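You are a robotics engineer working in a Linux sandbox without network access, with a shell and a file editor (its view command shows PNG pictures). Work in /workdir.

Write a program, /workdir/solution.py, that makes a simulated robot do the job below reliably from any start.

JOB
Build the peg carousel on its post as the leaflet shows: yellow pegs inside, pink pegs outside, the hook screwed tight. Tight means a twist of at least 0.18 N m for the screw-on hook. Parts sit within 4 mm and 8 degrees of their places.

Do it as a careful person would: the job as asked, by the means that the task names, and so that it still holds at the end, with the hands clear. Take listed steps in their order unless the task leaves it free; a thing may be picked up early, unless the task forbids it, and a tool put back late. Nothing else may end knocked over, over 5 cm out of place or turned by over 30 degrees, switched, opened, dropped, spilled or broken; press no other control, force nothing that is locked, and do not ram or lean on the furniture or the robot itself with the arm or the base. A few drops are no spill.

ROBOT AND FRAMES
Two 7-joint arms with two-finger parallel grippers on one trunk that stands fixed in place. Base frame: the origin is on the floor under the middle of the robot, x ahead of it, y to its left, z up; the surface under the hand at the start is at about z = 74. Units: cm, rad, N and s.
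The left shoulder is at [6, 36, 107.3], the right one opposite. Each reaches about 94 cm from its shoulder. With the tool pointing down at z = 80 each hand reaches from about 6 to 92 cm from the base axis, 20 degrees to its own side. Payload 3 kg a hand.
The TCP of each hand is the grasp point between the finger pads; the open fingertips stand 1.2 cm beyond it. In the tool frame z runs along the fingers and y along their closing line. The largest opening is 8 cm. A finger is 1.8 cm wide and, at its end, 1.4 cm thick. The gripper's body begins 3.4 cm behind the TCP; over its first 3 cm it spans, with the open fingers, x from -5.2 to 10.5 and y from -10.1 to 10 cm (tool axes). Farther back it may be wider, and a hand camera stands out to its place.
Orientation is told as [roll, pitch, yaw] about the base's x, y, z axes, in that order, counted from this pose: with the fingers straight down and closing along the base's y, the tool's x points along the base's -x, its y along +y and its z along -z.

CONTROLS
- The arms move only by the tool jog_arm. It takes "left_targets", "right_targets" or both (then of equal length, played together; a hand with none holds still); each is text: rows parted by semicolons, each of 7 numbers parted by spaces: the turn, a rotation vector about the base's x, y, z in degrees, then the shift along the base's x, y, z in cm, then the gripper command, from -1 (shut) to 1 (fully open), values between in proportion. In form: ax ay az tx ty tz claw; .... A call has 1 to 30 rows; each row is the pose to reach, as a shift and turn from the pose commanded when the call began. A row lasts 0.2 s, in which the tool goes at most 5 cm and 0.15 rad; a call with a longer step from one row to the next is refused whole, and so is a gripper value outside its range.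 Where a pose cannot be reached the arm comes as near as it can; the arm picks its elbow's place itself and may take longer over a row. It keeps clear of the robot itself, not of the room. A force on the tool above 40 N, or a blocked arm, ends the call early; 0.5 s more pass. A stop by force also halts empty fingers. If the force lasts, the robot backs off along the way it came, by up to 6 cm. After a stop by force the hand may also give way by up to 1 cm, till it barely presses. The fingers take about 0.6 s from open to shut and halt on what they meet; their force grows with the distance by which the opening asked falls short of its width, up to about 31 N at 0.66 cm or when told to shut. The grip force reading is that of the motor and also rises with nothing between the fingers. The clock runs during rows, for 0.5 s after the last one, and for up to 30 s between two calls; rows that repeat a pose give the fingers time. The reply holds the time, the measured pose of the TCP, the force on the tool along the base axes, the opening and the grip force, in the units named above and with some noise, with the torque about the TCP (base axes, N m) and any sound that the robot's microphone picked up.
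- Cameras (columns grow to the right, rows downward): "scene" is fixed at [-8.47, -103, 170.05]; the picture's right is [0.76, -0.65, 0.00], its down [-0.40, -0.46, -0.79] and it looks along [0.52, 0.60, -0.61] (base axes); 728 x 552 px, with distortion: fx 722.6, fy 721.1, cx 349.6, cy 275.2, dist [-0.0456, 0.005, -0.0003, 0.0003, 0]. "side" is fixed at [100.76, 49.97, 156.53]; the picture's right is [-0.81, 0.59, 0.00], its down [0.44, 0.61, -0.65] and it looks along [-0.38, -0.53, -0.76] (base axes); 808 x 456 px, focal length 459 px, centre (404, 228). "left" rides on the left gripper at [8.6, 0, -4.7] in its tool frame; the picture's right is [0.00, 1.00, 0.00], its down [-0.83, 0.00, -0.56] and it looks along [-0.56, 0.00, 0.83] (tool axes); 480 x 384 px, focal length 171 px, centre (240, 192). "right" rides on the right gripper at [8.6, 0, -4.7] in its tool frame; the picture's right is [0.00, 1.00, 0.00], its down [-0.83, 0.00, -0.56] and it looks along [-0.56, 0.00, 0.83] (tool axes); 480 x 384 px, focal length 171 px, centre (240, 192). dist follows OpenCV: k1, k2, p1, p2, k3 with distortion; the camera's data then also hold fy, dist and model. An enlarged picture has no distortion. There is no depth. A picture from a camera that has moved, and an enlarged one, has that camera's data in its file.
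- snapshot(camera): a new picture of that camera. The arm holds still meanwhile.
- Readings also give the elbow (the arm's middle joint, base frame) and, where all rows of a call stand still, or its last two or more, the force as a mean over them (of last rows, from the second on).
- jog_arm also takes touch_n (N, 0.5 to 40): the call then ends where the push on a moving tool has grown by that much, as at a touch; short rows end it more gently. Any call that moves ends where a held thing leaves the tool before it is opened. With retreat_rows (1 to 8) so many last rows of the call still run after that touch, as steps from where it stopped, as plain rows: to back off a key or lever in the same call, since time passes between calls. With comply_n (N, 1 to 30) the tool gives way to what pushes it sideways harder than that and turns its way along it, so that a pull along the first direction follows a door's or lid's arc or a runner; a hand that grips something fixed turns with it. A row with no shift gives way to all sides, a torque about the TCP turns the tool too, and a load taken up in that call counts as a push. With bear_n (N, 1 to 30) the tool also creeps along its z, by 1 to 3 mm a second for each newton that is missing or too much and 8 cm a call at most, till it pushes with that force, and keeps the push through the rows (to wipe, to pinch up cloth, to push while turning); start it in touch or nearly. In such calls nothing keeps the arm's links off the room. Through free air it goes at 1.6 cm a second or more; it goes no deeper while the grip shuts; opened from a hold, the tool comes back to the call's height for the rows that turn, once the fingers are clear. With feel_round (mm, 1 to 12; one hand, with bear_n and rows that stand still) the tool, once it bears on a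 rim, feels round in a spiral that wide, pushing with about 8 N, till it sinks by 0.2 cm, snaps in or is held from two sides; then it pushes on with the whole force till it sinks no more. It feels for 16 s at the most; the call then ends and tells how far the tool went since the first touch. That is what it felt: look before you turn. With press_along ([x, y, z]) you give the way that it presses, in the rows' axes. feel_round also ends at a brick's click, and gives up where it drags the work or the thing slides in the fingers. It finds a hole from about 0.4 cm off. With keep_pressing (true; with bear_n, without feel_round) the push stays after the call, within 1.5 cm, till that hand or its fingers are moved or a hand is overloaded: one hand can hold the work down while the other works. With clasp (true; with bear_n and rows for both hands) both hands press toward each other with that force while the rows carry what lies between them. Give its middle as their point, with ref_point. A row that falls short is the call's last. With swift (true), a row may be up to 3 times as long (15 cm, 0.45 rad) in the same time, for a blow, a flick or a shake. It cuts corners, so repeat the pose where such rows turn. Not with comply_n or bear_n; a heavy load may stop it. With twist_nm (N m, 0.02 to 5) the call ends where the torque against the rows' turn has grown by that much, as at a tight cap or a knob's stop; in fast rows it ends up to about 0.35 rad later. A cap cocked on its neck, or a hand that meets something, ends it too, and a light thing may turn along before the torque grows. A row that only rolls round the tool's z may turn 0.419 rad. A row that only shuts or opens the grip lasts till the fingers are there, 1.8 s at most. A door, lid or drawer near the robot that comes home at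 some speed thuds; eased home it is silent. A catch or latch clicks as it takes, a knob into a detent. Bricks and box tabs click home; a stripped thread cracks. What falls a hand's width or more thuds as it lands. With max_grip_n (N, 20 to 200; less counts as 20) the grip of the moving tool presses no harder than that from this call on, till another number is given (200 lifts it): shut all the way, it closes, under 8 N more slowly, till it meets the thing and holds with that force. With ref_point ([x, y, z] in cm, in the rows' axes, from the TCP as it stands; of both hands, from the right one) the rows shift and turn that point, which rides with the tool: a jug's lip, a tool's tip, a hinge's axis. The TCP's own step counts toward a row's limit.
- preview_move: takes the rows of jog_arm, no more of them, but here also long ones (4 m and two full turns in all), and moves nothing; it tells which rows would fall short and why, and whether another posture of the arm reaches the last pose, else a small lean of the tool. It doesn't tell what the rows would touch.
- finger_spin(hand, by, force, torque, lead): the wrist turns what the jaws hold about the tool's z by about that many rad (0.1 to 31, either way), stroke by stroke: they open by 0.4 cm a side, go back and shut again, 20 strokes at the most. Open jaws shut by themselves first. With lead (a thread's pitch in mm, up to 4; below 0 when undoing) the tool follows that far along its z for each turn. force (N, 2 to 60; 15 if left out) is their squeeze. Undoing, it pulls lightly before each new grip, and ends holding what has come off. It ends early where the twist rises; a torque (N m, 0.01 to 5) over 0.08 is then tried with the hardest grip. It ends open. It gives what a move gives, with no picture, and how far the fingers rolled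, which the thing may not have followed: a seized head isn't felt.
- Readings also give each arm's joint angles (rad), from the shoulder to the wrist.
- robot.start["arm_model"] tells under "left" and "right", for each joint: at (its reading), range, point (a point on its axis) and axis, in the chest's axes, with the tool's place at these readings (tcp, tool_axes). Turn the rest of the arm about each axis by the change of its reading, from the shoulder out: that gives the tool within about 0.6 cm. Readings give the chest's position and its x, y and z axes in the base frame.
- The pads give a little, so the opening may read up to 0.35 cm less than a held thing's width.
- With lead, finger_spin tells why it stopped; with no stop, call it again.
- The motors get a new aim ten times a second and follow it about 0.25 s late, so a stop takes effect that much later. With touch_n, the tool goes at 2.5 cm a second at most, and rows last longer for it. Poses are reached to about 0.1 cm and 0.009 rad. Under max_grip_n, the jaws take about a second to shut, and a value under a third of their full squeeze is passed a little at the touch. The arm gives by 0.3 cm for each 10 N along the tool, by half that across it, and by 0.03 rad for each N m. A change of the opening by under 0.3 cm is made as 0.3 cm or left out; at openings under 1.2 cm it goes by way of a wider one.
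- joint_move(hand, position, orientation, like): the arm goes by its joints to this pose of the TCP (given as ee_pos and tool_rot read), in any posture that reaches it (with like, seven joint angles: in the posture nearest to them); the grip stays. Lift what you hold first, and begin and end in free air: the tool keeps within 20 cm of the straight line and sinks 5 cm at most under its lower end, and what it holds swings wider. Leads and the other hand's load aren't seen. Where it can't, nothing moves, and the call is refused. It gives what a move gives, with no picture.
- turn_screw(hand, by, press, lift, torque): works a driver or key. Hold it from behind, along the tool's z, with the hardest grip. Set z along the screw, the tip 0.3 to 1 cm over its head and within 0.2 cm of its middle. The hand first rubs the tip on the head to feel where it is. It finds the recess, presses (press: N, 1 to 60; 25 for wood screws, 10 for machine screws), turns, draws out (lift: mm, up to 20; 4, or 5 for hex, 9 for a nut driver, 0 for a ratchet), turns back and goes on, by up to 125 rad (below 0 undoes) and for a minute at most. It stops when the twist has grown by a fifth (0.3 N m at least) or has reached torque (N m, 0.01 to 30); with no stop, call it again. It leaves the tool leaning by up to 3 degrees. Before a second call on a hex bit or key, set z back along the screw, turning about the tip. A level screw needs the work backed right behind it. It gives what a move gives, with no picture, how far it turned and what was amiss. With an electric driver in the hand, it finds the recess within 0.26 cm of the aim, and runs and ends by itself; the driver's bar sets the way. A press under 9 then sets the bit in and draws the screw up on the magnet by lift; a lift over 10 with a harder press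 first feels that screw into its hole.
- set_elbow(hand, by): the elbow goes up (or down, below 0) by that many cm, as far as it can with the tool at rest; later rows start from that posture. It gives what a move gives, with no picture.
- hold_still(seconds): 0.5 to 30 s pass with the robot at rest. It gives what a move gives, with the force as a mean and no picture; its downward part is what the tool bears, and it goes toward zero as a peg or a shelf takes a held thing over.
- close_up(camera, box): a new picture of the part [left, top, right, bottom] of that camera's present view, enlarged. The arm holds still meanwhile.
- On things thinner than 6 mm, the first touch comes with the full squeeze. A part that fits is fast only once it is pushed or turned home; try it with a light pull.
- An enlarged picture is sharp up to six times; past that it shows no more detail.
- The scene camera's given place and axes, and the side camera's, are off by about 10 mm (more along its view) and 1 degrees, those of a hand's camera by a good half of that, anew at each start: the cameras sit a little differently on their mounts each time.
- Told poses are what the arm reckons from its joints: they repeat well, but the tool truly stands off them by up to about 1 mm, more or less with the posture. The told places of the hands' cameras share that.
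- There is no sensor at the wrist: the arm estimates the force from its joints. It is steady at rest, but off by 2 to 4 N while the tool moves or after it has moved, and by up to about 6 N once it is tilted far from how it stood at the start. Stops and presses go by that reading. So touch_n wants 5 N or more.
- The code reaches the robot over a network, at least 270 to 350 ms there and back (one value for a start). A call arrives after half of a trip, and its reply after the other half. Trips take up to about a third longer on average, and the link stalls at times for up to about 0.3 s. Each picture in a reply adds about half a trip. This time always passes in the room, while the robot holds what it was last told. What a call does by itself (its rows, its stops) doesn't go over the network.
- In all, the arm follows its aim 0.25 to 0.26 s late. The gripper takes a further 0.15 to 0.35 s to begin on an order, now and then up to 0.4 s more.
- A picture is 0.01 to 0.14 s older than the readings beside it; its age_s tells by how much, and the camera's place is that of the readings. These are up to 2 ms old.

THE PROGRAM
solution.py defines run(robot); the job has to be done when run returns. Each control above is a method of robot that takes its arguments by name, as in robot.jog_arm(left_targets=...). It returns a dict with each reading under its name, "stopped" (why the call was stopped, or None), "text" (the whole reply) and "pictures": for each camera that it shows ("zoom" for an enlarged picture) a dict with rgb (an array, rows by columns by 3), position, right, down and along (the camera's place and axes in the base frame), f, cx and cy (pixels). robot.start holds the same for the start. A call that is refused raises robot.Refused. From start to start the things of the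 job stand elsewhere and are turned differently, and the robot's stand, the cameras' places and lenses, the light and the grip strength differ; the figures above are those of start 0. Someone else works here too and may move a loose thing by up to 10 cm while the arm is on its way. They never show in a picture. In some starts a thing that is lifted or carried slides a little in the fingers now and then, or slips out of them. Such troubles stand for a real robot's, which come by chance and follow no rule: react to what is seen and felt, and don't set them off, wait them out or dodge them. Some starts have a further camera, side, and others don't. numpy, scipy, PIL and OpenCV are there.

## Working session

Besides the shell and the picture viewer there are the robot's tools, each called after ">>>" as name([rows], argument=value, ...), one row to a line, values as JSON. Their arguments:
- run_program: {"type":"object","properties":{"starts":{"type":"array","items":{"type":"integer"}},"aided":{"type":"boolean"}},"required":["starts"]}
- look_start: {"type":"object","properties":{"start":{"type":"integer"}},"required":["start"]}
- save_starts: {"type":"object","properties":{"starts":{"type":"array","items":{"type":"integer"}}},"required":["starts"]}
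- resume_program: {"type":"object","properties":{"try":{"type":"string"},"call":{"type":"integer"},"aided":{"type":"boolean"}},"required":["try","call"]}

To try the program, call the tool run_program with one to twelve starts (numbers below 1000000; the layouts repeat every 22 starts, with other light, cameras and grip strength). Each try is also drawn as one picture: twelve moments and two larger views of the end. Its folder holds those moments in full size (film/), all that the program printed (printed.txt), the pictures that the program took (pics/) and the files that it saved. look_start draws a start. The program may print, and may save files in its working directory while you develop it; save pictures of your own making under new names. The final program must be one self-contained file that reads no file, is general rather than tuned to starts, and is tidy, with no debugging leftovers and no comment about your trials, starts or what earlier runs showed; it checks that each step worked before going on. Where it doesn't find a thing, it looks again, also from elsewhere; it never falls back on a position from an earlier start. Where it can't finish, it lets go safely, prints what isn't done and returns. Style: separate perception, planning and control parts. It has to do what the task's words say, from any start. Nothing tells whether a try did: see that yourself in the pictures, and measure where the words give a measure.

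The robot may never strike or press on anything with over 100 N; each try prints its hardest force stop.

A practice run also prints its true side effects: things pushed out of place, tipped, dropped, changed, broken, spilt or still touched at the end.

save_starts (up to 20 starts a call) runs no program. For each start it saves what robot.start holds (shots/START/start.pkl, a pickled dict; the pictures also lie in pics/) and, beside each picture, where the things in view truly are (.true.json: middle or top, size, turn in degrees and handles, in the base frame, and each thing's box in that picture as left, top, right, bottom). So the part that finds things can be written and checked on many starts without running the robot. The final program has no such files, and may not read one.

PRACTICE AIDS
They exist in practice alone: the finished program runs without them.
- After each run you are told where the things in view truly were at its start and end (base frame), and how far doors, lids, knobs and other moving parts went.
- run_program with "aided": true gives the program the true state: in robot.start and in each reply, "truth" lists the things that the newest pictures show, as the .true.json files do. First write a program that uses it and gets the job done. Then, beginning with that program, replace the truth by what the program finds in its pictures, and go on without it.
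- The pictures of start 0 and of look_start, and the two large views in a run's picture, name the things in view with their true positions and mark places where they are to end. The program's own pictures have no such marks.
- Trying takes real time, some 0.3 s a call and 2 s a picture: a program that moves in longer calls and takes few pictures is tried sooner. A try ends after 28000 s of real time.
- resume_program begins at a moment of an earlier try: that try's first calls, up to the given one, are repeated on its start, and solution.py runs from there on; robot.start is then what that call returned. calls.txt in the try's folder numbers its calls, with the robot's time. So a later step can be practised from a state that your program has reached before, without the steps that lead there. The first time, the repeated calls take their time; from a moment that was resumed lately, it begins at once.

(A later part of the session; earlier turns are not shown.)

```bash
cd /workdir; sed -n 346,700p src/g_plan.py
```

```text
        """The picks by grips from the plainest (grade 0) to the most awkward (3)."""
        low, high = GRADES[grade:grade + 2]
        return self.remembered((part, "picks", grade), lambda: self.picks(
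            part, [grip for grip in self.grips(part, grade == 3) if low < grip.cost <= high]))

    def repick(self, pick):
        """The like pick once the part has been seen anew."""
        part = pick.hold.part
        skewed = gap(pick.tool @ inverse(pick.hold.grip), part.at)[1] > 0.15
        grips = [grip for grip in self.grips(part, skewed)
                 if grip.site is pick.hold.site and gap(grip.tool, pick.tool)[1] < 0.35]
        picks = self.picks(part, grips, [pick.hold.hand])
        return min(picks, key=lambda like: like.cost + 2 * gap(like.tool, pick.tool)[1], default=None)

    def best_pick(self, parts, onward=lambda hold: 0, grades=range(4)):
        """A good pick of one of the parts, counting in the cost of going on with it."""
        best, least_cost = None, np.inf
        for grade, part in itertools.product(grades, parts):
            if least_cost < 0.9 + 0.6 * grade:
                break
            for pick in self.graded_picks(part, grade)[:12]:
                cost = pick.cost + onward(pick.hold) if pick.cost < least_cost else np.inf
                if cost < least_cost:
                    best, least_cost = pick, cost
        return best

    # Mounting

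    def free_places(self, kind):
        fitting, taken = FITTINGS[kind], [part.at[:3, 3] for part in self.scene.of(kind, "mounted")]
        return [(carrier, place) for carrier in self.scene.carriers(fitting.carrier) for place in fitting.places
                if all(np.linalg.norm((carrier.at @ place)[:3, 3] - other) > 2 for other in taken)]

    def seats(self, hold):
        """For each free place that the hand can put the part in as it holds it, the best way; the easiest first."""
        def work():
            options = [(carrier, place @ turn(Z * spin), k) for k, (carrier, place) in enumerate(self.free_places(hold.part.kind))
                       for spin in fitting.spins]
            tools = np.array([carrier.at @ place @ hold.grip for carrier, place, _ in options])
            passing = along(tools, Z * (fitting.entry + HOVER), (0, 0.3, 1))
            body = least(room.for_body(passing), len(tools))
            fingers = finger_clearance(tools, hold.site.width + LET_GO, room.fine)
            costs = np.where((body > 0.7) & (fingers > 0.05), 0.3 * np.maximum(2.2 - body, 0) + lean, np.inf)
            free = np.isfinite(costs)
            costs[free] += self.strain(hold.hand, tools[free], Z * (fitting.entry + HOVER + 2), room)
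            best = {}
            for k in np.argsort(costs)[:(costs < 4).sum()]:
                carrier, place, number = options[k]
                if number not in best and (hold.part.shape is not HOOK or self.can_screw(hold.hand, tools[k])):
                    best[number] = Seat(carrier, place, tools[k], costs[k])
            return list(best.values())

        fitting, room = FITTINGS[hold.part.kind], self.room(hold.hand, hold.part)
        lean = angle_between(hold.grip[:3, 2], -Z)
        if lean > fitting.lean or not self.free_places(hold.part.kind):
            return []
        return self.remembered((hold.hand, hold.part.kind, *hold.grip.round(1).ravel()), work)

    def can_screw(self, hand, tool):
        """Whether the wrist has a whole stroke clockwise left, and a little more."""
        chain = self.chains[hand]
        stroke = [pose(tool[:3, 3], rot(-Z * angle) @ tool[:3, :3]) for angle in np.linspace(0, STROKE + 0.3, 12)]
        postures = chain.follow(chain.best_postures(tool)[0][0], stroke)
        return postures is not None and abs(np.ptp(postures[:, 6]) - STROKE - 0.3) < 0.4

    def screwing_grips(self, hook, hands=HANDS):
        """Hands and tool poses on the mounted hook's ring from which a stroke can be made, the easiest first."""
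        top = self.scene.the("hub").at[:3, 3] * (1, 1, 0) + Z * (hook.at[2, 3] + HOOK_TOP - 0.4)
        tools = np.array([downward(top, yaw_of(hook.at) + angle) for angle in (0, np.pi)])
        options = [(cost, hand, tool) for hand in hands for tool, cost in zip(tools, self.strain(hand, tools, Z * 5, self.room(hand, hook)))
                   if np.isfinite(cost) and self.can_screw(hand, tool)]
        return [option[1:] for option in sorted(options, key=lambda option: option[0])]

    # Handing over

    def mounting_holds(self, hand, part):
        """Holds in which the hand could mount the part, with their costs."""
        def work():
            grips = grips_on(part.shape, np.eye(4), -PEG_HEAD if part.shape is PEG else -0.2, [np.pi / 2])
            holds = [(grip.cost, Hold(hand, part, grip.site, grip.tool)) for grip in grips]
            return [(cost + self.seats(hold)[0].cost, hold) for cost, hold in holds if self.seats(hold)]

        return self.remembered((hand, part.kind), work)

    def takeovers(self, hold):
        """Holds in which the other hand can take the part out of this one and mount it, with their costs."""
        return self.remembered((hold.hand, hold.part.kind, "takeovers", *hold.grip.round(1).ravel()),
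                               lambda: beside(hold, all_spins(self.mounting_holds(OTHER[hold.hand], hold.part), 24)))

    def side_takeovers(self, hold):
        """Holds in which the other hand can take the part out of this one as if it lay on the table."""
        rest = kinds()[hold.part.kind].usual[0]
        holds = [(grip.cost, Hold(OTHER[hold.hand], hold.part, grip.site, inverse(rest) @ grip.tool))
                 for grip in grips_on(hold.part.shape, rest, TABLE - 2) if grip.cost < 1]
        return beside(hold, all_spins(holds, 12))

    def relays(self, hold):
        """Such holds from which this hand can take the part back and mount it."""
        def work():
            options = self.side_takeovers(hold)[:40] if self.mounting_holds(hold.hand, hold.part) else []
            good = ((cost + self.takeovers(other)[0][0], other) for cost, other in options if self.takeovers(other))
            return sorted(itertools.islice(good, 4), key=lambda option: option[0])

        return self.remembered((hold.hand, hold.part.kind, "relays", *hold.grip.round(1).ravel()), work)

    def meeting(self, hold, other):
        """A pose of the part, low over the table and away from its edges, at which both hands can be on it; and a cost."""
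        sides = hold.grip[:3, 2] - other.grip[:3, 2]
        both = hold.grip[:3, 2] + other.grip[:3, 2] + 0.01 * hold.grip[:3, 0]
        middle = pose((hold.grip[:3, 3] + other.grip[:3, 3]) / 2, frame(sides, both))
        toward = -np.pi / 2 if hold.hand == "left" else np.pi / 2
        turns = np.array([pose(axes=frame(heading(toward + swing), -Z) @ rot(Z * tilt)) @ inverse(middle)
                          for swing in (0, -0.45, 0.45, -0.9, 0.9) for tilt in all_round(16)])
        turns = turns[np.maximum((turns @ hold.grip)[:, 2, 2], (turns @ other.grip)[:, 2, 2]) < 0.1 - 0.4 * np.linalg.norm(both)]
        places = self.scene.table.places(5, 6)
        places = places[np.abs(places[:, 1]) < 42]
        places = (places + Z * (TABLE + np.array([9, 13, 18, 24, 30]))[:, None, None]).reshape(-1, 3)
        reach = np.max([np.linalg.norm(places - chain.points[0], axis=1) for chain in self.chains.values()], axis=0)
        off_post = np.linalg.norm((places - self.scene.the("post").middle)[:, :2], axis=1)
        risks = 0.03 * (places[:, 2] - TABLE) + 0.08 * np.maximum(18 - self.scene.table.margin(places), 0) + 0.4 * (off_post < 19)
        risks += 0.03 * np.maximum(reach - 75, 0)
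        best = (np.inf, None)
        for batch in np.array_split(np.argsort(risks)[:(reach < 98).sum()], 16):
            if len(batch) and len(turns) and risks[batch[0]] + 0.5 < best[0]:
                ats = along(np.tile(turns, (len(batch), 1, 1)), np.repeat(places[batch], len(turns), axis=0), [1])
                costs = self.meeting_costs(hold, other, ats) + np.repeat(risks[batch], len(turns))
                best = min(best, (costs.min(), ats[costs.argmin()]), key=lambda option: option[0])
        return best

    def meeting_costs(self, hold, other, ats):
        room = Room(self.things, self.wall, (np.empty((1, 0, 3)), np.empty(0)))
        costs = np.where(room.for_load(ats, hold.part.shape.core) > 3, 0.0, np.inf)
        for each, share in itertools.product((hold, other), (0, 1)):
            free = np.flatnonzero(np.isfinite(costs))
            if len(free):
                tools = ats[free] @ each.grip @ pose(-Z * STAND_OFF * share)
                costs[free] += np.where(room.for_body(tools, False) > 2.5, 0, np.inf)
        for each in (hold, other):
            free = np.flatnonzero(np.isfinite(costs))
            tools = ats[free] @ each.grip
            costs[free] += self.strain(each.hand, tools, -STAND_OFF * tools[:, :3, 2], room)
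        return costs

    def handover(self, hold, options):
        """For one of the (cost, hold) options: the other hand's hold, and the part's pose at the meeting."""
        for _, other in options[:4]:
            cost, at = self.meeting(hold, other)
            if cost < 6:
                return other, at
        return None

    def cost_to_mount(self, hold, handovers=1):
        """Directly, or else with up to so many handovers."""
        if self.seats(hold):
            return self.seats(hold)[0].cost
        extra = 0.0 if hold.part.shape.rolls else 2.0
        options = (handovers > 0 and self.takeovers(hold)) or (handovers > 1 and self.relays(hold))
        return options[0][0] + extra if options else np.inf

    def pick_to_mount(self, parts):
        """A pick of one of the parts from which it can be mounted, with as few handovers as may be."""
        picks = (self.best_pick(parts, lambda hold: self.cost_to_mount(hold, handovers))
                 for handovers in range(parts[0].shape.rolls, 3))
        return next(filter(None, picks), None)

    # Moving things aside

    def when_finished(self, things):
        """A planner for these things with the whole carousel standing among them."""
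        fixed = [thing for thing in things if thing.state != "mounted"]
        return self.among([*fixed, Thing("carousel", FINISHED_CAROUSEL, self.scene.the("post").at)])

    def easy_picks(self, part):
        return (pick for grade in (0, 1) for pick in self.graded_picks(part, grade) if pick.way[2] == LIFT[2] and pick.cost < 1.6)

    def would_be_trapped(self):
        """The loose parts that the finished carousel would keep the hands from."""
        parts, post = self.scene.loose_parts(), self.scene.the("post")
        later = self.when_finished([thing for thing in self.things if thing not in parts])
        distances = {part: np.linalg.norm((part.skin() - post.middle)[:, :2], axis=1).min()
                     for part in parts if part.shape is not HUB}
        return [part for part in sorted(distances, key=distances.get)
                if distances[part] < 15 or distances[part] < 27 and not any(later.easy_picks(part))]

    def cost_to_lay(self, hold):
        """A small cost for the hand that the part is best not left with."""
        return 0.5 * (hold.hand != ("left" if hold.part.shape.rolls else "right"))

    def blocker(self, parts):
        """A pick of a loose part that keeps the hands from one of these."""
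        for part in parts:
            gaps = {other: other.distance(part.skin()).min() for other in near(part, self.scene.loose_parts(), 10)}
            close = [other for other in sorted(gaps, key=gaps.get) if gaps[other] < (10 if other.middle[2] > TABLE + 2 else 3.5)]
            for count in range(1, len(close) + 1):
                if self.among([thing for thing in self.things if thing not in close[:count]]).best_pick([part]):
                    pick = self.best_pick(close[count - 1::-1])
                    if pick:
                        return pick
                    break
        return None

    def effort(self, hand, places):
        """A cost for how far out or close in these places are for a hand."""
        far = np.linalg.norm((places - self.chains[hand].points[0])[..., :2], axis=-1)
        return np.maximum(far - 64, 0) ** 2 / 200 + np.maximum(34 - far, 0) ** 2 / 50

    def confinement(self, places):
        """A cost for how near these places are to tall things, to the post and to the table's edge."""
        tall = np.min([thing.distance(places) for thing in self.things if thing.middle[2] > TABLE + 2.2], axis=0)
        off_post = np.linalg.norm((places - self.scene.the("post").middle)[:, :2], axis=1)
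        return (0.1 * np.maximum(10 - tall, 0) + 0.05 * np.maximum(27 - off_post, 0)
                + 0.05 * np.maximum(12 - self.scene.table.margin(places), 0))

    def laying(self, hold):
        """The part's pose at rest on the table, over the origin, in which the hand stands most upright."""
        kind = kinds()[hold.part.kind]
        if kind.shape is PEG:
            options = [(kind.usual[0] @ turn(Z * spin), 0) for spin in all_round(24)]
        else:
            options = [(rest, cost) for rests, cost in ((kind.usual, 0), (kind.rare, 0.4)) for rest in rests]
        return min(options, key=lambda option: (option[0] @ hold.grip)[2, 2] + option[1])[0]

    def takers(self, part):
        """For each hand, the share of the free places that a part of this kind can get to once that hand picks it up."""
        counts = {}
        for hand in HANDS:
            mounter = OTHER[hand] if part.shape.rolls else hand
            if self.free_places(part.kind):
                counts[hand] = max((len(self.seats(hold)) for _, hold in self.mounting_holds(mounter, part)), default=0)
            else:
                counts[hand] = np.linalg.norm(self.chains[mounter].points[0] - self.scene.the("post").middle) ** -3
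        return {hand: count / max(*counts.values(), 1e-9) for hand, count in counts.items()}

    def spot(self, hold):
        """A pick in reverse: where to lay the part so that it is out of the way and easy to go on with."""
        hand, part, scene = hold.hand, hold.part, self.scene
        places = scene.open_places(2.5, 4) + Z * (TABLE + 1)
        places = places[self.effort(hand, places) < 1.7]
        later = np.min([self.effort(each, places) + 2 * (1 - share) for each, share in self.takers(part).items()], axis=0)
        costs = 0.5 * self.effort(hand, places) + np.minimum(later, 3) + self.confinement(places)
        costs += 0.008 * np.linalg.norm(places - self.rig.tool(hand)[:3, 3], axis=1)
        costs += sum(np.linalg.norm(places - before, axis=1) < 7 for before in part.lay_at)
        turns = np.array([turn(Z * yaw) for yaw in all_round(12)]) @ self.laying(hold)
        outlines = places[:, None, None] * (1, 1, 0) + np.array([apply(at, part.shape.core[:10]) for at in turns])
        free = self.room(hand).tree.query(outlines, distance_upper_bound=5)[0].min(2)
        off_post = np.linalg.norm((outlines - scene.the("post").middle)[..., :2], axis=3).min(2)
        costs = costs[:, None] + 0.3 * np.maximum(4 - free, 0)
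        costs[(free < 1.6) | (off_post < 17.5) | (scene.table.margin(outlines).min(2) < 2.5)] = np.inf
        fallback = None
        for _ in range(16 if turns[0, 2, :3] @ hold.grip[:3, 2] < -0.4 else 0):
            best = costs.min(1).argmin()
            ats = [shifted(at, places[best] * (1, 1, 0)) for at in turns]
            for lay in self.lays(hold, ats, costs[best] - costs.min())[:3] if np.isfinite(costs.min()) else ():
                fallback = fallback or lay
                if self.can_go_on(part.moved(lay.tool @ inverse(hold.grip))):
                    return lay
            costs[np.linalg.norm(places - places[best], axis=1) < 5] += 0.7
        return fallback

    def lays(self, hold, ats, costs):
        """The ways to lay the part down at these poses, the best first."""
        tools, room = np.array(ats) @ hold.grip, self.room(hold.hand)
        opening = min(hold.site.width + LET_GO, MAX_OPENING)
        tools[:, 2, 3] = np.maximum(tools[:, 2, 3] + 0.05, TABLE + 0.15 + fingertip_depth(tools, opening))
        body = least(room.for_body(along(tools, LIFT, (0, 0.3, 1))), len(tools))
        fingers = finger_clearance(tools, opening, room.fine)
        costs = costs + self.strain(hold.hand, tools, LIFT, room)
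        costs += 0.3 * np.maximum(2.5 - body, 0) + 0.5 * np.maximum(1.5 - fingers, 0)
        return [Pick(hold, tools[k], opening, LIFT, costs[k]) for k in np.argsort(costs)
                if costs[k] < 3.5 and min(body[k], fingers[k]) > 0.6]

    def can_go_on(self, part):
        """Whether a part that lies so can be mounted, or, before its turn, be picked up beside the finished carousel."""
        if self.free_places(part.kind):
            return self.best_pick([part], self.cost_to_mount, (0, 1)) is not None
        later, takers = self.remembered("later", lambda: self.when_finished(self.things)), self.takers(part)
        return any(takers[pick.hold.hand] > 0.5 for pick in later.easy_picks(part))

    # Pushing

    def strokes(self, part):
        """Shifts that would take the part farther into the open, past the fixed things, each with a cost."""
        core = apply(part.at, part.shape.core)
        fixed = [thing for thing in self.things if thing not in self.scene.loose_parts()]
        touching = min(min(thing.distance(core).min() for thing in fixed), 0.3)
        for angle, length in itertools.product(yaw_of(self.scene.the("rack").at) + all_round(16), (5, 9, 14, 19)):
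            stroke = length * heading(angle)
            swept = np.vstack([core + share * stroke for share in np.linspace(0, 1, length)])
            if min(thing.distance(swept).min() for thing in fixed) > touching - 0.15:
                end = (part.middle + stroke)[None]
                shoved = sum(other.distance(swept).min() < 0.5 for other in near(part, self.scene.loose_parts(), length))
                cost = 2 * self.confinement(end)[0] + min(self.effort(hand, end)[0] for hand in HANDS)
                if self.scene.table.margin(end)[0] > 9:
                    yield cost + 0.03 * length + 0.4 * shoved, stroke

    def push(self, part):
        """A way to shove a part that can't be gripped out into the open."""
        low = part.skin()[part.skin()[:, 2] < TABLE + 2.4] - part.middle
        options = []
        for (cost, stroke), offset in itertools.product(self.strokes(part), np.arange(-2.4, 2.5, 0.4)):
            ahead, aside = unit(stroke), np.cross(Z, unit(stroke))
            beside_line = np.abs(low @ aside - offset)
            if (beside_line < 0.5).any():
                back = (low[beside_line < 1.7] @ ahead).min() - 2.0
                run_up = (low[beside_line < 0.95] @ ahead).min() - 1.0 - back
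                start = (part.middle + back * ahead + offset * aside) * (1, 1, 0)
                options.append((cost + 0.5 * abs(offset) + 0.15 * run_up, start, stroke + run_up * ahead))
        best = None
        for cost, start, stroke in sorted(options, key=lambda option: option[0]):
            if best and best.cost < cost + 0.6:
                break
            pushes = [push for hand in HANDS for push in self.pushes(hand, part, start, stroke, cost)]
            best = min([*pushes, *[best] * bool(best)], key=lambda push: push.cost, default=None)
        return best

    def pushes(self, hand, part, start, stroke, cost):
        """The turns in which a hand can set its shut fingers down at a place and take them along a stroke."""
        room = self.room(hand)
        if self.effort(hand, start) > 4.5 or room.tree.query(start + Z * (TABLE + 0.8))[0] < 1.0:
            return []
        fixed = self.room(hand, *self.scene.loose_parts())
        tools, costs = self.remembered(("pushing", *unit(stroke).round(2)), lambda: pushing_tools(stroke))
        tools = along(tools, start, [1])
        ways = np.where(tools[:, 2, 2:3] < -0.7, LIFT, -12 * tools[:, :3, 2])
        index = np.arange(len(tools))
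        for ahead, up in ((0, 0), (1, 0), (0.5, 0), (0.25, 0), (0.75, 0), *itertools.product((0, 1), (0.15, 0.4, 1))):
            if len(index):
                passing = along(tools[index], ahead * stroke + up * ways[index], [1])
                fingers = finger_clearance(passing, 0, (fixed if ahead else room).fine)
                index = index[(room.for_body(passing) > 0.35) & (fingers > 0.2)]
        ends = [self.strain(hand, along(tools[index], stroke, [ahead]), ways[index], room) for ahead in (0, 1)]
        return [Push(hand, part, tools[k], stroke, ways[k], cost + costs[k] + strain)
                for k, strain in zip(index, np.maximum(*ends)) if strain < 3]
```

```bash
cd /workdir; cat src/h_control.py src/j_job.py
```

```text
# ======================================================================================================================
# Control: the calls to the robot
# ======================================================================================================================

class Trouble(Exception):
    """A step went wrong; it may be tried again."""


class Rig:
    """The robot's controls, in terms of poses."""
    SHUT = -1.0

    def __init__(self, robot):
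        self.robot = robot
        self.reading = robot.start
        chest = pose(self.reading["chest position"], np.transpose(self.reading["chest axes"]))
        self.chains = {hand: Chain(self.reading["arm_model"][hand], chest) for hand in HANDS}
        self.cameras = {hand: Camera() for hand in HANDS}
        self.claws = {hand: self.claw_for(self.opening(hand)) for hand in HANDS}

    @staticmethod
    def claw_for(opening):
        return float(np.clip(2 * opening / MAX_OPENING - 1, -1, 1))

    def tool(self, hand):
        axes = Rotation.from_euler("xyz", self.reading[f"{hand}_tool_rot"]).as_matrix() @ FINGERS_DOWN
        return pose(self.reading[f"{hand}_ee_pos"], axes)

    def joints(self, hand):
        return np.array(self.reading[f"{hand}_joint angles"])

    def opening(self, hand):
        return self.reading[f"{hand}_opening"]

    def force(self, hand):
        return np.array(self.reading[f"{hand}_wrist_force"])

    def twist(self, hand):
        """The torque against a clockwise turn, taken at rest."""
        self.call("hold_still", seconds=0.5)
        return self.reading[f"{hand}_ft_torque"][2]

    def gripper(self, hand, with_camera=True):
        return Thing("gripper", gripper_shape(self.opening(hand), with_camera), self.tool(hand))

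    @property
    def stopped(self):
        return self.reading["stopped"]

    def call(self, name, **given):
        try:
            self.reading = getattr(self.robot, name)(**given)
        except self.robot.Refused as refusal:
            raise Trouble(f"{name} was refused: {refusal}") from None

    def rows(self, hand, path):
        start, turns = self.tool(hand), [np.zeros(3)]
        for at in path:
            short = rotvec(at[:3, :3] @ start[:3, :3].T)
            turns.append(min(short, short - 2 * np.pi * unit(short), key=lambda way: np.linalg.norm(way - turns[-1])))
        return [(*np.degrees(way), *(at[:3, 3] - start[:3, 3]), self.claws[hand]) for way, at in zip(turns[1:], path)]

    @staticmethod
    def targets(hand, rows):
        return {f"{hand}_targets": "; ".join(" ".join(f"{value:.3f}" for value in row) for row in rows)}

    def jog(self, hand, rows, **options):
        self.call("jog_arm", **self.targets(hand, rows), **options)

    def reached(self, hand, target):
        far, angle = gap(self.tool(hand), target)
        return not self.stopped and far < 0.5 and angle < 0.04

    def can_glide(self, hand, path):
        """Whether the arm can follow these poses from its present posture."""
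        some = path[np.unique(np.linspace(0, len(path) - 1, 20).astype(int))]
        return "short" not in self.robot.preview_move(**self.targets(hand, self.rows(hand, some)))["text"]

    def glide(self, hand, *targets, step=3.5, swing=0.13, **options):
        """Straight on through these tool poses. Tells whether the tool got to the last one."""
        path = evenly(steps_through([self.tool(hand), *targets], step / 4, swing / 4), self.tool(hand), step, swing)
        for first in range(0, len(path), 30):
            self.jog(hand, self.rows(hand, path[first:first + 30]), **options)
            if self.stopped:
                break
        return self.reached(hand, targets[-1])

    def swing(self, hand, target, posture):
        """By the joints to a tool pose. Tells whether the tool got there."""
        angles = Rotation.from_matrix(target[:3, :3] @ FINGERS_DOWN).as_euler("xyz")
        try:
            self.call("joint_move", hand=hand, position=target[:3, 3].tolist(), orientation=angles.tolist(),
                      like=posture.tolist())
        except Trouble:
            return False
        return self.reached(hand, target)

    def follow(self, hand, path, postures):
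        """Along a route, by the joints where the arm can't glide along it. Tells whether the tool got to its end."""
        if self.can_glide(hand, path):
            return self.glide(hand, *path)
        return all(self.swing(hand, path[k], postures[k]) for k in milestones(postures))

    def set_opening(self, hand, opening):
        self.claws[hand] = self.claw_for(opening)
        self.jog(hand, [(0, 0, 0, 0, 0, 0, self.claws[hand])] * 2)

    def shut(self, hand):
        """Grips with full force and gives the opening that is left."""
        self.set_opening(hand, 0)
        return self.opening(hand)

    def view(self, hand, point=None, radius=None):
        """A picture from the hand's camera: the whole view, or the ball of that radius round a point enlarged."""
        if point is None:
            picture = self.robot.snapshot(camera=hand)["pictures"][hand]
        else:
            picture = self.robot.close_up(camera=hand, box=self.zoom_box(hand, point, radius))["pictures"]["zoom"]
        return self.as_view(hand, picture)

    def as_view(self, hand, picture):
        return View(picture, self.cameras[hand], [self.gripper(hand, False), self.gripper(OTHER[hand])])

    def zoom_box(self, hand, point, radius):
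        lens = self.robot.start["pictures"][hand]
        size = np.array(lens["rgb"].shape[1::-1])
        local = apply(inverse(self.tool(hand) @ CAMERA_MOUNT @ self.cameras[hand].correction), point)
        depth = max(local[2], 1.0)
        middle = local[:2] / depth * lens["f"] + (lens["cx"], lens["cy"])
        half = size / 2 * np.clip(2 * radius * lens["f"] * np.linalg.norm(local) / depth ** 2 / size[1], 1 / 6, 1)
        middle = np.clip(middle, half, size - half)
        return [int(round(value)) for value in (*(middle - half), *(middle + half))]


# ======================================================================================================================
# The job
# ======================================================================================================================

class Job:
    """Does the leaflet's steps in their order, deciding each move from what is known just then."""
    STEPS = ("hub", "arm", "hook", "yellow peg", "pink peg")
    MOST_TROUBLES, MOST_MOVES = 12, 60

    def __init__(self, robot):
        self.worker = Worker(robot)
        self.scene = self.worker.scene
        self.surveyed = self.tight = self.checked = self.aside = False
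        self.given_up_on = []

    def left(self, kind):
        return kinds()[kind].count - len(self.scene.of(kind, "mounted"))

    def undone(self):
        """What remains to be done, in words."""
        words = [f"{self.left(kind)} x {kind} to mount" for kind in self.STEPS if self.left(kind)]
        return words + ["the hook to screw tight"] * (not self.tight) + ["the last check"] * (not self.checked)

    def do(self):
        """Goes on as long as there is progress to show for the moves made and the troubles met."""
        moves = troubles = 0
        while self.undone() and troubles < self.MOST_TROUBLES and moves < self.MOST_MOVES:
            before = self.undone()
            try:
                self.next_move()
            except Trouble as trouble:
                print(f"Trying again: {trouble}.")
                troubles += 1
            moves += 1
            if self.undone() != before:
                moves = troubles = 0
                self.worker.mishaps.clear()

    def next_move(self):
        worker, scene = self.worker, self.scene
        kind = next((kind for kind in self.STEPS if self.left(kind)), None)
        if not self.surveyed:
            worker.survey()
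            self.surveyed = True
        elif worker.hold:
            self.go_on(worker.hold)
        elif scene.missing() not in ([], self.given_up_on):
            worker.search()
            self.given_up_on = scene.missing()
        elif not self.left("hook") and not self.tight:
            worker.screw_hook()
            self.tight = True
        elif kind:
            self.fetch(kind)
        else:
            self.checked = True

    def fetch(self, kind):
        """Picks up a part that the carousel would cover, or else one to mount, or makes one of them free to pick up."""
        worker, plan, parts = self.worker, self.worker.planner(), self.scene.of(kind, "loose")
        if not parts:
            self.given_up_on = []
            raise Trouble(f"no {kind} is in sight")
        parts.sort(key=lambda part: np.linalg.norm(part.middle - self.scene.the("post").middle))
        if kind in ("hub", "arm") and self.clear_away(plan, plan.would_be_trapped()):
            return
        pick = plan.pick_to_mount(parts)
        if pick:
            self.aside = False
            worker.pick(pick)
        elif not self.clear_away(plan, parts):
            raise Trouble(f"no {kind} can be gripped")

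    def clear_away(self, plan, parts):
        """Makes a move toward getting one of the parts into the open. Tells whether there was any such move."""
        self.aside = True
        pick = plan.best_pick(parts, plan.cost_to_lay) or plan.blocker(parts)
        push = None if pick else next(filter(None, map(plan.push, parts)), None)
        if pick:
            self.worker.pick(pick)
        elif push:
            self.worker.push(push)
        return bool(pick or push)

    def go_on(self, hold):
        """Mounts the held part, or hands it to the hand that can, or lays it where it is better placed."""
        worker, plan = self.worker, self.worker.planner()
        if not self.aside and not hold.unsure:
            if plan.seats(hold):
                return worker.mount(plan.seats(hold)[0])
            handover = plan.handover(hold, plan.takeovers(hold)) or plan.handover(hold, plan.relays(hold))
            if handover:
                return worker.hand_over(*handover)
        lay = plan.spot(hold)
        if lay:
            return worker.put_down(lay)
        handover = plan.handover(hold, plan.side_takeovers(hold))
        if handover is None:
            raise Trouble(f"there is no room to put the {hold.part.kind} down")
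        return worker.hand_over(*handover)

    def wind_up(self):
        """Puts down what is held and takes both hands away."""
        self.aside = True
        for _ in range(4):
            try:
                if self.worker.hold:
                    self.go_on(self.worker.hold)
                for hand in sorted(HANDS, key=lambda hand: -gap(self.worker.rig.tool(hand), PARKED[hand])[0]):
                    self.worker.park(hand)
                return
            except Trouble as trouble:
                print(f"While winding up: {trouble}.")


def run(robot):
    job = Job(robot)
    job.do()
    job.wind_up()
    print(f"Not done: {', '.join(job.undone())}." if job.undone() else "The carousel is built.")
```

```bash
cd /workdir; cat src/i_skills.py
```

```text
class Worker:
    """The robot's skills. Each checks its own outcome, and raises Trouble with the hand in free air if that is bad."""

    def __init__(self, robot):
        self.rig, self.scene = Rig(robot), Scene()
        self.hold, self.last_seen, self.mishaps = None, None, []

    def planner(self):
        return Planner(self.rig, self.scene, self.mishaps)

    def mishap(self, hand, tool, words):
        """A Trouble to raise; later plans shun the tool pose at which it came about."""
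        self.mishaps.append((hand, tool))
        return Trouble(words)

    # Moving

    def travel(self, hand, target, opening=None):
        """Through free air to a pose; an empty hand's jaws go to the opening on the way."""
        rig = self.rig
        route = self.planner().route(hand, target, max(opening or 0, rig.opening(hand)), self.hold)
        if route is None:
            raise self.mishap(hand, target, f"the {hand} hand has no free way")
        if opening:
            rig.claws[hand] = rig.claw_for(opening)
        arrived = rig.follow(hand, *route)
        self.feel_hold()
        if not arrived:
            raise self.mishap(hand, target, f"the {hand} hand didn't get to its goal ({rig.stopped or 'out of reach'})")
        if opening and abs(rig.opening(hand) - opening) > 0.3:
            rig.set_opening(hand, opening)

    def park(self, hand):
        if gap(self.rig.tool(hand), PARKED[hand])[0] > 2:
            self.travel(hand, PARKED[hand])

    def go_to_work(self, hand, target, opening=None):
        self.park(OTHER[hand])
        self.travel(hand, target, opening)

    # Looking

    def survey(self):
        """Finds the table and the fixtures from high up, and then the parts and the cameras' true places from nearer."""
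        rig, scene = self.rig, self.scene
        views = [rig.as_view(hand, rig.robot.start["pictures"][hand]) for hand in HANDS]
        for stations in STATIONS:
            for hand in sorted(HANDS, key=lambda hand: -abs(rig.tool(OTHER[hand])[1, 3] - stations[hand][1, 3])):
                self.travel(hand, stations[hand])
            views += [rig.view(hand) for hand in HANDS]
            for view in views[-2:]:
                view.camera.grey = table_grey(view)
            scene.table = Table(views)
            scene.discover(views, scene.FIXTURES, 1)
            if not scene.missing(scene.FIXTURES):
                break
        else:
            raise Trouble("the post, the rack and the leaflet can't all be found")
        post = scene.the("post")
        places, weights = scene.whereabouts(post.middle, 36)
        unseen = weights
        for hand in HANDS:
            earlier, unseen = [], np.maximum(unseen, 0.3 * weights)
            for _ in range(3):
                views.append(self.look_out([hand], places, unseen, earlier)[1])
                unseen = unseen * (1 - 0.75 * made_out(views[-1], places, scene.things))
        views.append(self.close_look(post, POST_SHOULDER + SPIGOT_LENGTH))
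        scene.calibrate(views, list(rig.cameras.values()))
        scene.discover(views)
        for view in views:
            view.forget_workings()

    def look_out(self, hands, places, weights, earlier, zoom=()):
        """Takes one of the hands to where it sees much of the weighted places, and gives it with its picture."""
        lookout = self.planner().lookout(hands, places, weights, earlier)
        if lookout is None:
            raise Trouble("there is no place to look from")
        hand, tool = lookout
        self.go_to_work(hand, tool, MAX_OPENING)
        earlier.append(tool)
        return hand, self.rig.view(hand, *zoom)

    def close_look(self, thing, height, radius=7.5, earlier=None):
        """An enlarged picture of a thing from above."""
        ring = thing.at[:3, 3] + Z * height + polygon(8) @ np.eye(2, 3) * 0.6 * radius
        return self.look_out(HANDS, ring, np.ones(8), [] if earlier is None else earlier, (thing.middle, radius))[1]

    def search(self):
        """Looks for what is missing, first where it was last seen and then ever farther round."""
        scene, views, earlier = self.scene, [], []
        middle = scene.the("post").middle if self.last_seen is None else self.last_seen
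        unseen = 1.0
        for spread in (12, 14, 18, 24, 30, 40, 50, 60, 70, 80):
            if not scene.missing():
                break
            places, weights = scene.whereabouts(middle, spread)
            views.append(self.look_out(HANDS, places, weights * unseen, earlier[-1:])[1])
            earlier.append(views[-1].blockers[0].at)
            scene.review(views[-1])
            scene.discover(views[-4:])
            unseen = unseen * (1 - 0.8 * made_out(views[-1], places, scene.things))

    def look_at(self, hand, part):
        """Sees exactly where a loose part lies, from the hand above it."""
        view = self.rig.view(hand, part.middle, part.shape.radius + 3.5)
        if not self.scene.refit(part, [view], 1.0, 0.25, PROPPED):
            self.forget(part)
            self.scene.review(self.rig.view(hand))
            raise Trouble(f"the {part.kind} isn't where it was")
        self.scene.review(view)

    def forget(self, part):
        self.last_seen = part.middle
        self.scene.things.remove(part)

    # Holding

    def carried(self):
        """The held part, at the pose that the tool gives it."""
        hold = self.hold
        hold.part.at = self.rig.tool(hold.hand) @ inverse(hold.grip)
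        return hold.part

    def feel_hold(self):
        """Gives the held part up for lost if the jaws have shut on nothing."""
        hold = self.hold
        if hold and self.rig.stopped:
            self.rig.call("hold_still", seconds=1)
        if hold and self.rig.opening(hold.hand) < 0.4:
            self.forget(self.carried())
            self.hold = None
            self.rig.set_opening(hold.hand, min(hold.site.width + LET_GO, MAX_OPENING))
            raise Trouble(f"the {hold.part.kind} isn't in the {hold.hand} hand")

    def see_hold(self, views=None):
        """Sees how the part sits in the fingers, and tells whether that is much as it was thought to."""
        self.feel_hold()
        hold, part, tool = self.hold, self.carried(), self.rig.tool(self.hold.hand)
        before = part.at
        if not self.scene.see_in_hand(part, tool, views or [self.rig.view(hold.hand, part.middle, part.shape.radius + 2)]):
            hold.unsure = True
            raise Trouble(f"the {part.kind} can't be made out in the {hold.hand} hand")
        hold.grip = inverse(part.at) @ tool
        far, angle = gap(spun(part.at, before) if hold.site.closing is None else part.at, before)
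        return far < 0.5 and angle < 0.15

    def let_go(self, way):
        """Opens the hand a little and draws it back."""
        hold, rig = self.hold, self.rig
        self.carried().state, self.hold = "loose", None
        rig.set_opening(hold.hand, min(rig.opening(hold.hand) + LET_GO, MAX_OPENING))
        rig.glide(hold.hand, shifted(rig.tool(hold.hand), way))

    def pick(self, pick):
        rig, hand, part = self.rig, pick.hold.hand, pick.hold.part
        self.go_to_work(hand, pick.hover, pick.opening)
        for _ in range(3):
            self.look_at(hand, part)
            planned, pick = pick, self.planner().repick(pick)
            if pick is None:
                raise self.mishap(hand, planned.tool, f"the {part.kind} can't be gripped as planned")
            if gap(pick.hover, rig.tool(hand))[0] < 0.8 and abs(pick.opening - planned.opening) < 0.1:
                break
            self.travel(hand, pick.hover, pick.opening)
        rig.glide(hand, pick.hover, shifted(pick.tool, unit(pick.way) * 3.5))
        if not rig.glide(hand, pick.tool, touch_n=9) and gap(rig.tool(hand), pick.tool)[0] > 0.25:
            rig.glide(hand, pick.hover)
            self.scene.review(rig.view(hand))
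            raise self.mishap(hand, pick.tool, f"the fingers met something on the way to the {part.kind}")
        if abs(rig.shut(hand) - pick.hold.site.width + 0.1) > 0.6:
            rig.set_opening(hand, pick.opening)
            rig.glide(hand, pick.hover)
            self.scene.review(rig.view(hand))
            raise self.mishap(hand, pick.tool, f"the fingers missed the {part.kind}")
        self.hold, part.state = pick.hold, "held"
        part.lay_at.append(part.middle)
        rig.glide(hand, pick.hover)
        self.see_hold()

    def push(self, push):
        rig, hand, part = self.rig, push.hand, push.part
        self.go_to_work(hand, shifted(push.tool, push.way), MAX_OPENING)
        before = part.at
        self.look_at(hand, part)
        if gap(part.at, before)[0] > 0.3:
            return
        rig.shut(hand)
        rig.glide(hand, shifted(push.tool, unit(push.way) * 3.5))
        if rig.glide(hand, push.tool, touch_n=8):
            rig.glide(hand, shifted(push.tool, push.stroke), step=0.5, touch_n=10)
        moved = rig.tool(hand)[:3, 3] - push.tool[:3, 3]
        rig.glide(hand, shifted(rig.tool(hand), -0.15 * unit(push.stroke) + push.way))
        rig.set_opening(hand, MAX_OPENING)
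        self.mishaps.append((hand, push.tool))
        part.at = shifted(part.at, moved * (0.5, 0.5, 0))
        self.forget(part)
        self.scene.review(rig.view(hand))

    def put_down(self, lay):
        rig, hand, part = self.rig, self.hold.hand, self.hold.part
        self.go_to_work(hand, lay.hover)
        if not self.hold.unsure and not self.see_hold():
            return
        rig.glide(hand, shifted(lay.tool, Z * 3.5))
        self.feel_hold()
        rig.glide(hand, lay.tool, touch_n=7)
        self.feel_hold()
        self.let_go(lay.way)
        self.look_at(hand, part)

    def hand_over(self, other, at):
        rig, hold, part = self.rig, self.hold, self.hold.part
        back, opening = pose(-Z * STAND_OFF), min(other.site.width + LET_GO, MAX_OPENING)
        self.go_to_work(hold.hand, at @ hold.grip)
        self.travel(other.hand, at @ other.grip @ back, opening)
        if not self.see_hold([rig.view(hand, self.carried().middle, part.shape.radius + 2) for hand in HANDS]):
            return
        target = (spun(part.at, at) if other.site.closing is None else part.at) @ other.grip
        rig.glide(other.hand, target @ back, target @ pose(-Z * 2.5))
        there = rig.glide(other.hand, target, touch_n=8)
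        if not there or abs(rig.shut(other.hand) - other.site.width + 0.1) > 0.4:
            rig.set_opening(other.hand, opening)
            rig.glide(other.hand, target @ back)
            self.feel_hold()
            raise Trouble(f"the {other.hand} hand didn't get hold of the {part.kind}")
        self.let_go(-STAND_OFF * rig.tool(hold.hand)[:3, 2])
        self.hold, part.state = Hold(other.hand, part, other.site, inverse(part.at) @ rig.tool(other.hand)), "held"
        rig.glide(other.hand, rig.tool(other.hand) @ back)
        self.see_hold()

    # Mounting

    def aim(self, seat):
        """Hovers the part over its place by pictures that show both. Gives the tool's last pose, unless the part has slid."""
        rig, hold, part = self.rig, self.hold, self.hold.part
        lift, tool = Z * (FITTINGS[part.kind].entry + HOVER), seat.tool
        for _ in range(4):
            goal = seat.carrier.at @ seat.place
            view = rig.view(hold.hand, (self.carried().middle + goal[:3, 3] - Z * 2) / 2, part.shape.radius + 4.5)
            if not self.see_hold([view]):
                return None
            if sighting(seat.carrier, view, [part, *self.scene.present()])[0] > 0.3:
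                self.scene.refit(seat.carrier, [view], 0.4, 0.07, CARRYING, [part])
            goal = seat.carrier.at @ seat.place
            tool = (spun(goal, part.at) if part.shape.rolls else goal) @ hold.grip
            far, angle = gap(shifted(tool, lift), rig.tool(hold.hand))
            rig.glide(hold.hand, shifted(tool, lift))
            if far < 0.3 and angle < 0.04:
                break
        return tool

    def mount(self, seat):
        rig, hand, part = self.rig, self.hold.hand, self.hold.part
        fitting = FITTINGS[part.kind]
        hover = shifted(seat.tool, Z * (fitting.entry + HOVER))
        self.go_to_work(hand, shifted(hover, Z * 0.7))
        tool = self.aim(seat)
        if tool is None:
            return
        rig.glide(hand, shifted(tool, -Z * 0.2), touch_n=fitting.push)
        self.feel_hold()
        if rig.tool(hand)[2, 3] - tool[2, 3] > 0.35:
            rig.call("jog_arm", **rig.targets(hand, rig.rows(hand, [rig.tool(hand)] * 2)),
                     bear_n=fitting.push, feel_round=4, press_along=[0, 0, -1])
            self.feel_hold()
        if rig.tool(hand)[2, 3] - tool[2, 3] > 0.35:
            rig.glide(hand, shifted(rig.tool(hand), Z * (hover[2, 3] - rig.tool(hand)[2, 3])))
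            raise Trouble(f"the {part.kind} doesn't go on")
        if part.shape is HOOK:
            self.stroke(hand, STROKE, bear_n=4)
        self.let_go(Z * 5)
        self.check_mounted(hand, part, seat.carrier.at @ seat.place)

    def check_mounted(self, hand, part, goal):
        view = self.rig.view(hand, part.middle, part.shape.radius + 2)
        if not self.scene.refit(part, [view], 0.4, 0.1, SETTLING):
            self.forget(part)
            raise Trouble(f"the {part.kind} isn't seen in its place")
        if np.linalg.norm(part.at[:3, 3] - goal[:3, 3]) > 0.5 or angle_between(part.at[:3, 2], goal[:3, 2]) > 0.14:
            raise Trouble(f"the {part.kind} doesn't sit home")
        part.state = "mounted"

    # Screwing

    def round_post(self, hand, angle, swing, lead=0.0):
        """Poses that turn the tool clockwise about the hub's axis, and sink it by `lead` for each whole turn."""
        axis, tool = self.scene.the("hub").at[:3, 3], self.rig.tool(hand)
        angles = np.linspace(0, angle, 2 + int(abs(angle) / swing))[1:]
        return [shifted(twisted(tool, np.r_[0, 0, 0, -Z * a], axis), -Z * lead * a / (2 * np.pi)) for a in angles]

    def stroke(self, hand, angle, swing=0.13, **options):
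        rows = self.rig.rows(hand, self.round_post(hand, angle, swing, HOOK_PITCH))
        self.rig.jog(hand, rows, **options)

    def grip_hook(self):
        """Puts the open fingers round the top of the mounted hook, with a whole stroke ahead. Gives the hand."""
        rig, hook = self.rig, self.scene.the("hook")
        options = self.planner().screwing_grips(hook)
        if not options:
            raise Trouble("no hand can turn the hook")
        hand, tool = options[0]
        self.go_to_work(hand, shifted(tool, Z * 5), SCREW_OPENING)
        if not self.scene.refit(hook, [rig.view(hand, hook.middle, 6)], 0.3, 0.3, SETTLING):
            raise Trouble("the hook can't be made out")
        tool = min((tool for _, tool in self.planner().screwing_grips(hook, [hand])), key=lambda at: gap(at, tool)[1], default=tool)
        rig.glide(hand, shifted(tool, Z * 5))
        if not rig.glide(hand, tool, touch_n=8):
            rig.glide(hand, shifted(tool, Z * 5))
            raise Trouble("the fingers met the hook")
        return hand

    def screw_hook(self):
        """Turns the hook half a turn at a time till the twist rises, and then bit by bit till it is well tight."""
        rig, hook = self.rig, self.scene.the("hook")
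        hand = self.grip_hook()
        start, tight = rig.tool(hand), False
        for _ in range(12):
            slack = rig.twist(hand)
            if not 0.4 < rig.shut(hand) < 1.3:
                break
            before, turned = rig.tool(hand), 0.0
            while turned < STROKE - 0.05 and not tight:
                self.stroke(hand, STROKE - turned, twist_nm=0.14)
                tight = bool(rig.stopped) and self.tighten(hand, slack)
                turned = (yaw_of(start) - yaw_of(rig.tool(hand)) + 1) % (2 * np.pi) - 1
            hook.at = rig.tool(hand) @ inverse(before) @ hook.at
            rig.set_opening(hand, SCREW_OPENING)
            if tight:
                break
            rig.glide(hand, *self.round_post(hand, -turned / 2, 0.13), shifted(start, Z * (rig.tool(hand)[2, 3] - start[2, 3])))
        rig.set_opening(hand, SCREW_OPENING)
        rig.glide(hand, shifted(rig.tool(hand), Z * 6))
        self.scene.refit(hook, [rig.view(hand, hook.middle, 6)], 0.3, 0.3, SETTLING)
        if not tight or hook.at[2, 3] - self.scene.the("hub").at[2, 3] > HUB_SHOULDER + 0.3:
            raise Trouble("the hook isn't screwed down")

    def tighten(self, hand, slack):
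        """Turns on in small steps as long as the twist is up. Tells whether it reached the twist wanted."""
        for _ in range(14):
            twist = self.rig.twist(hand) - slack
            if twist > TIGHT or twist < 0.08:
                break
            self.stroke(hand, 0.05)
        return twist > TIGHT
```

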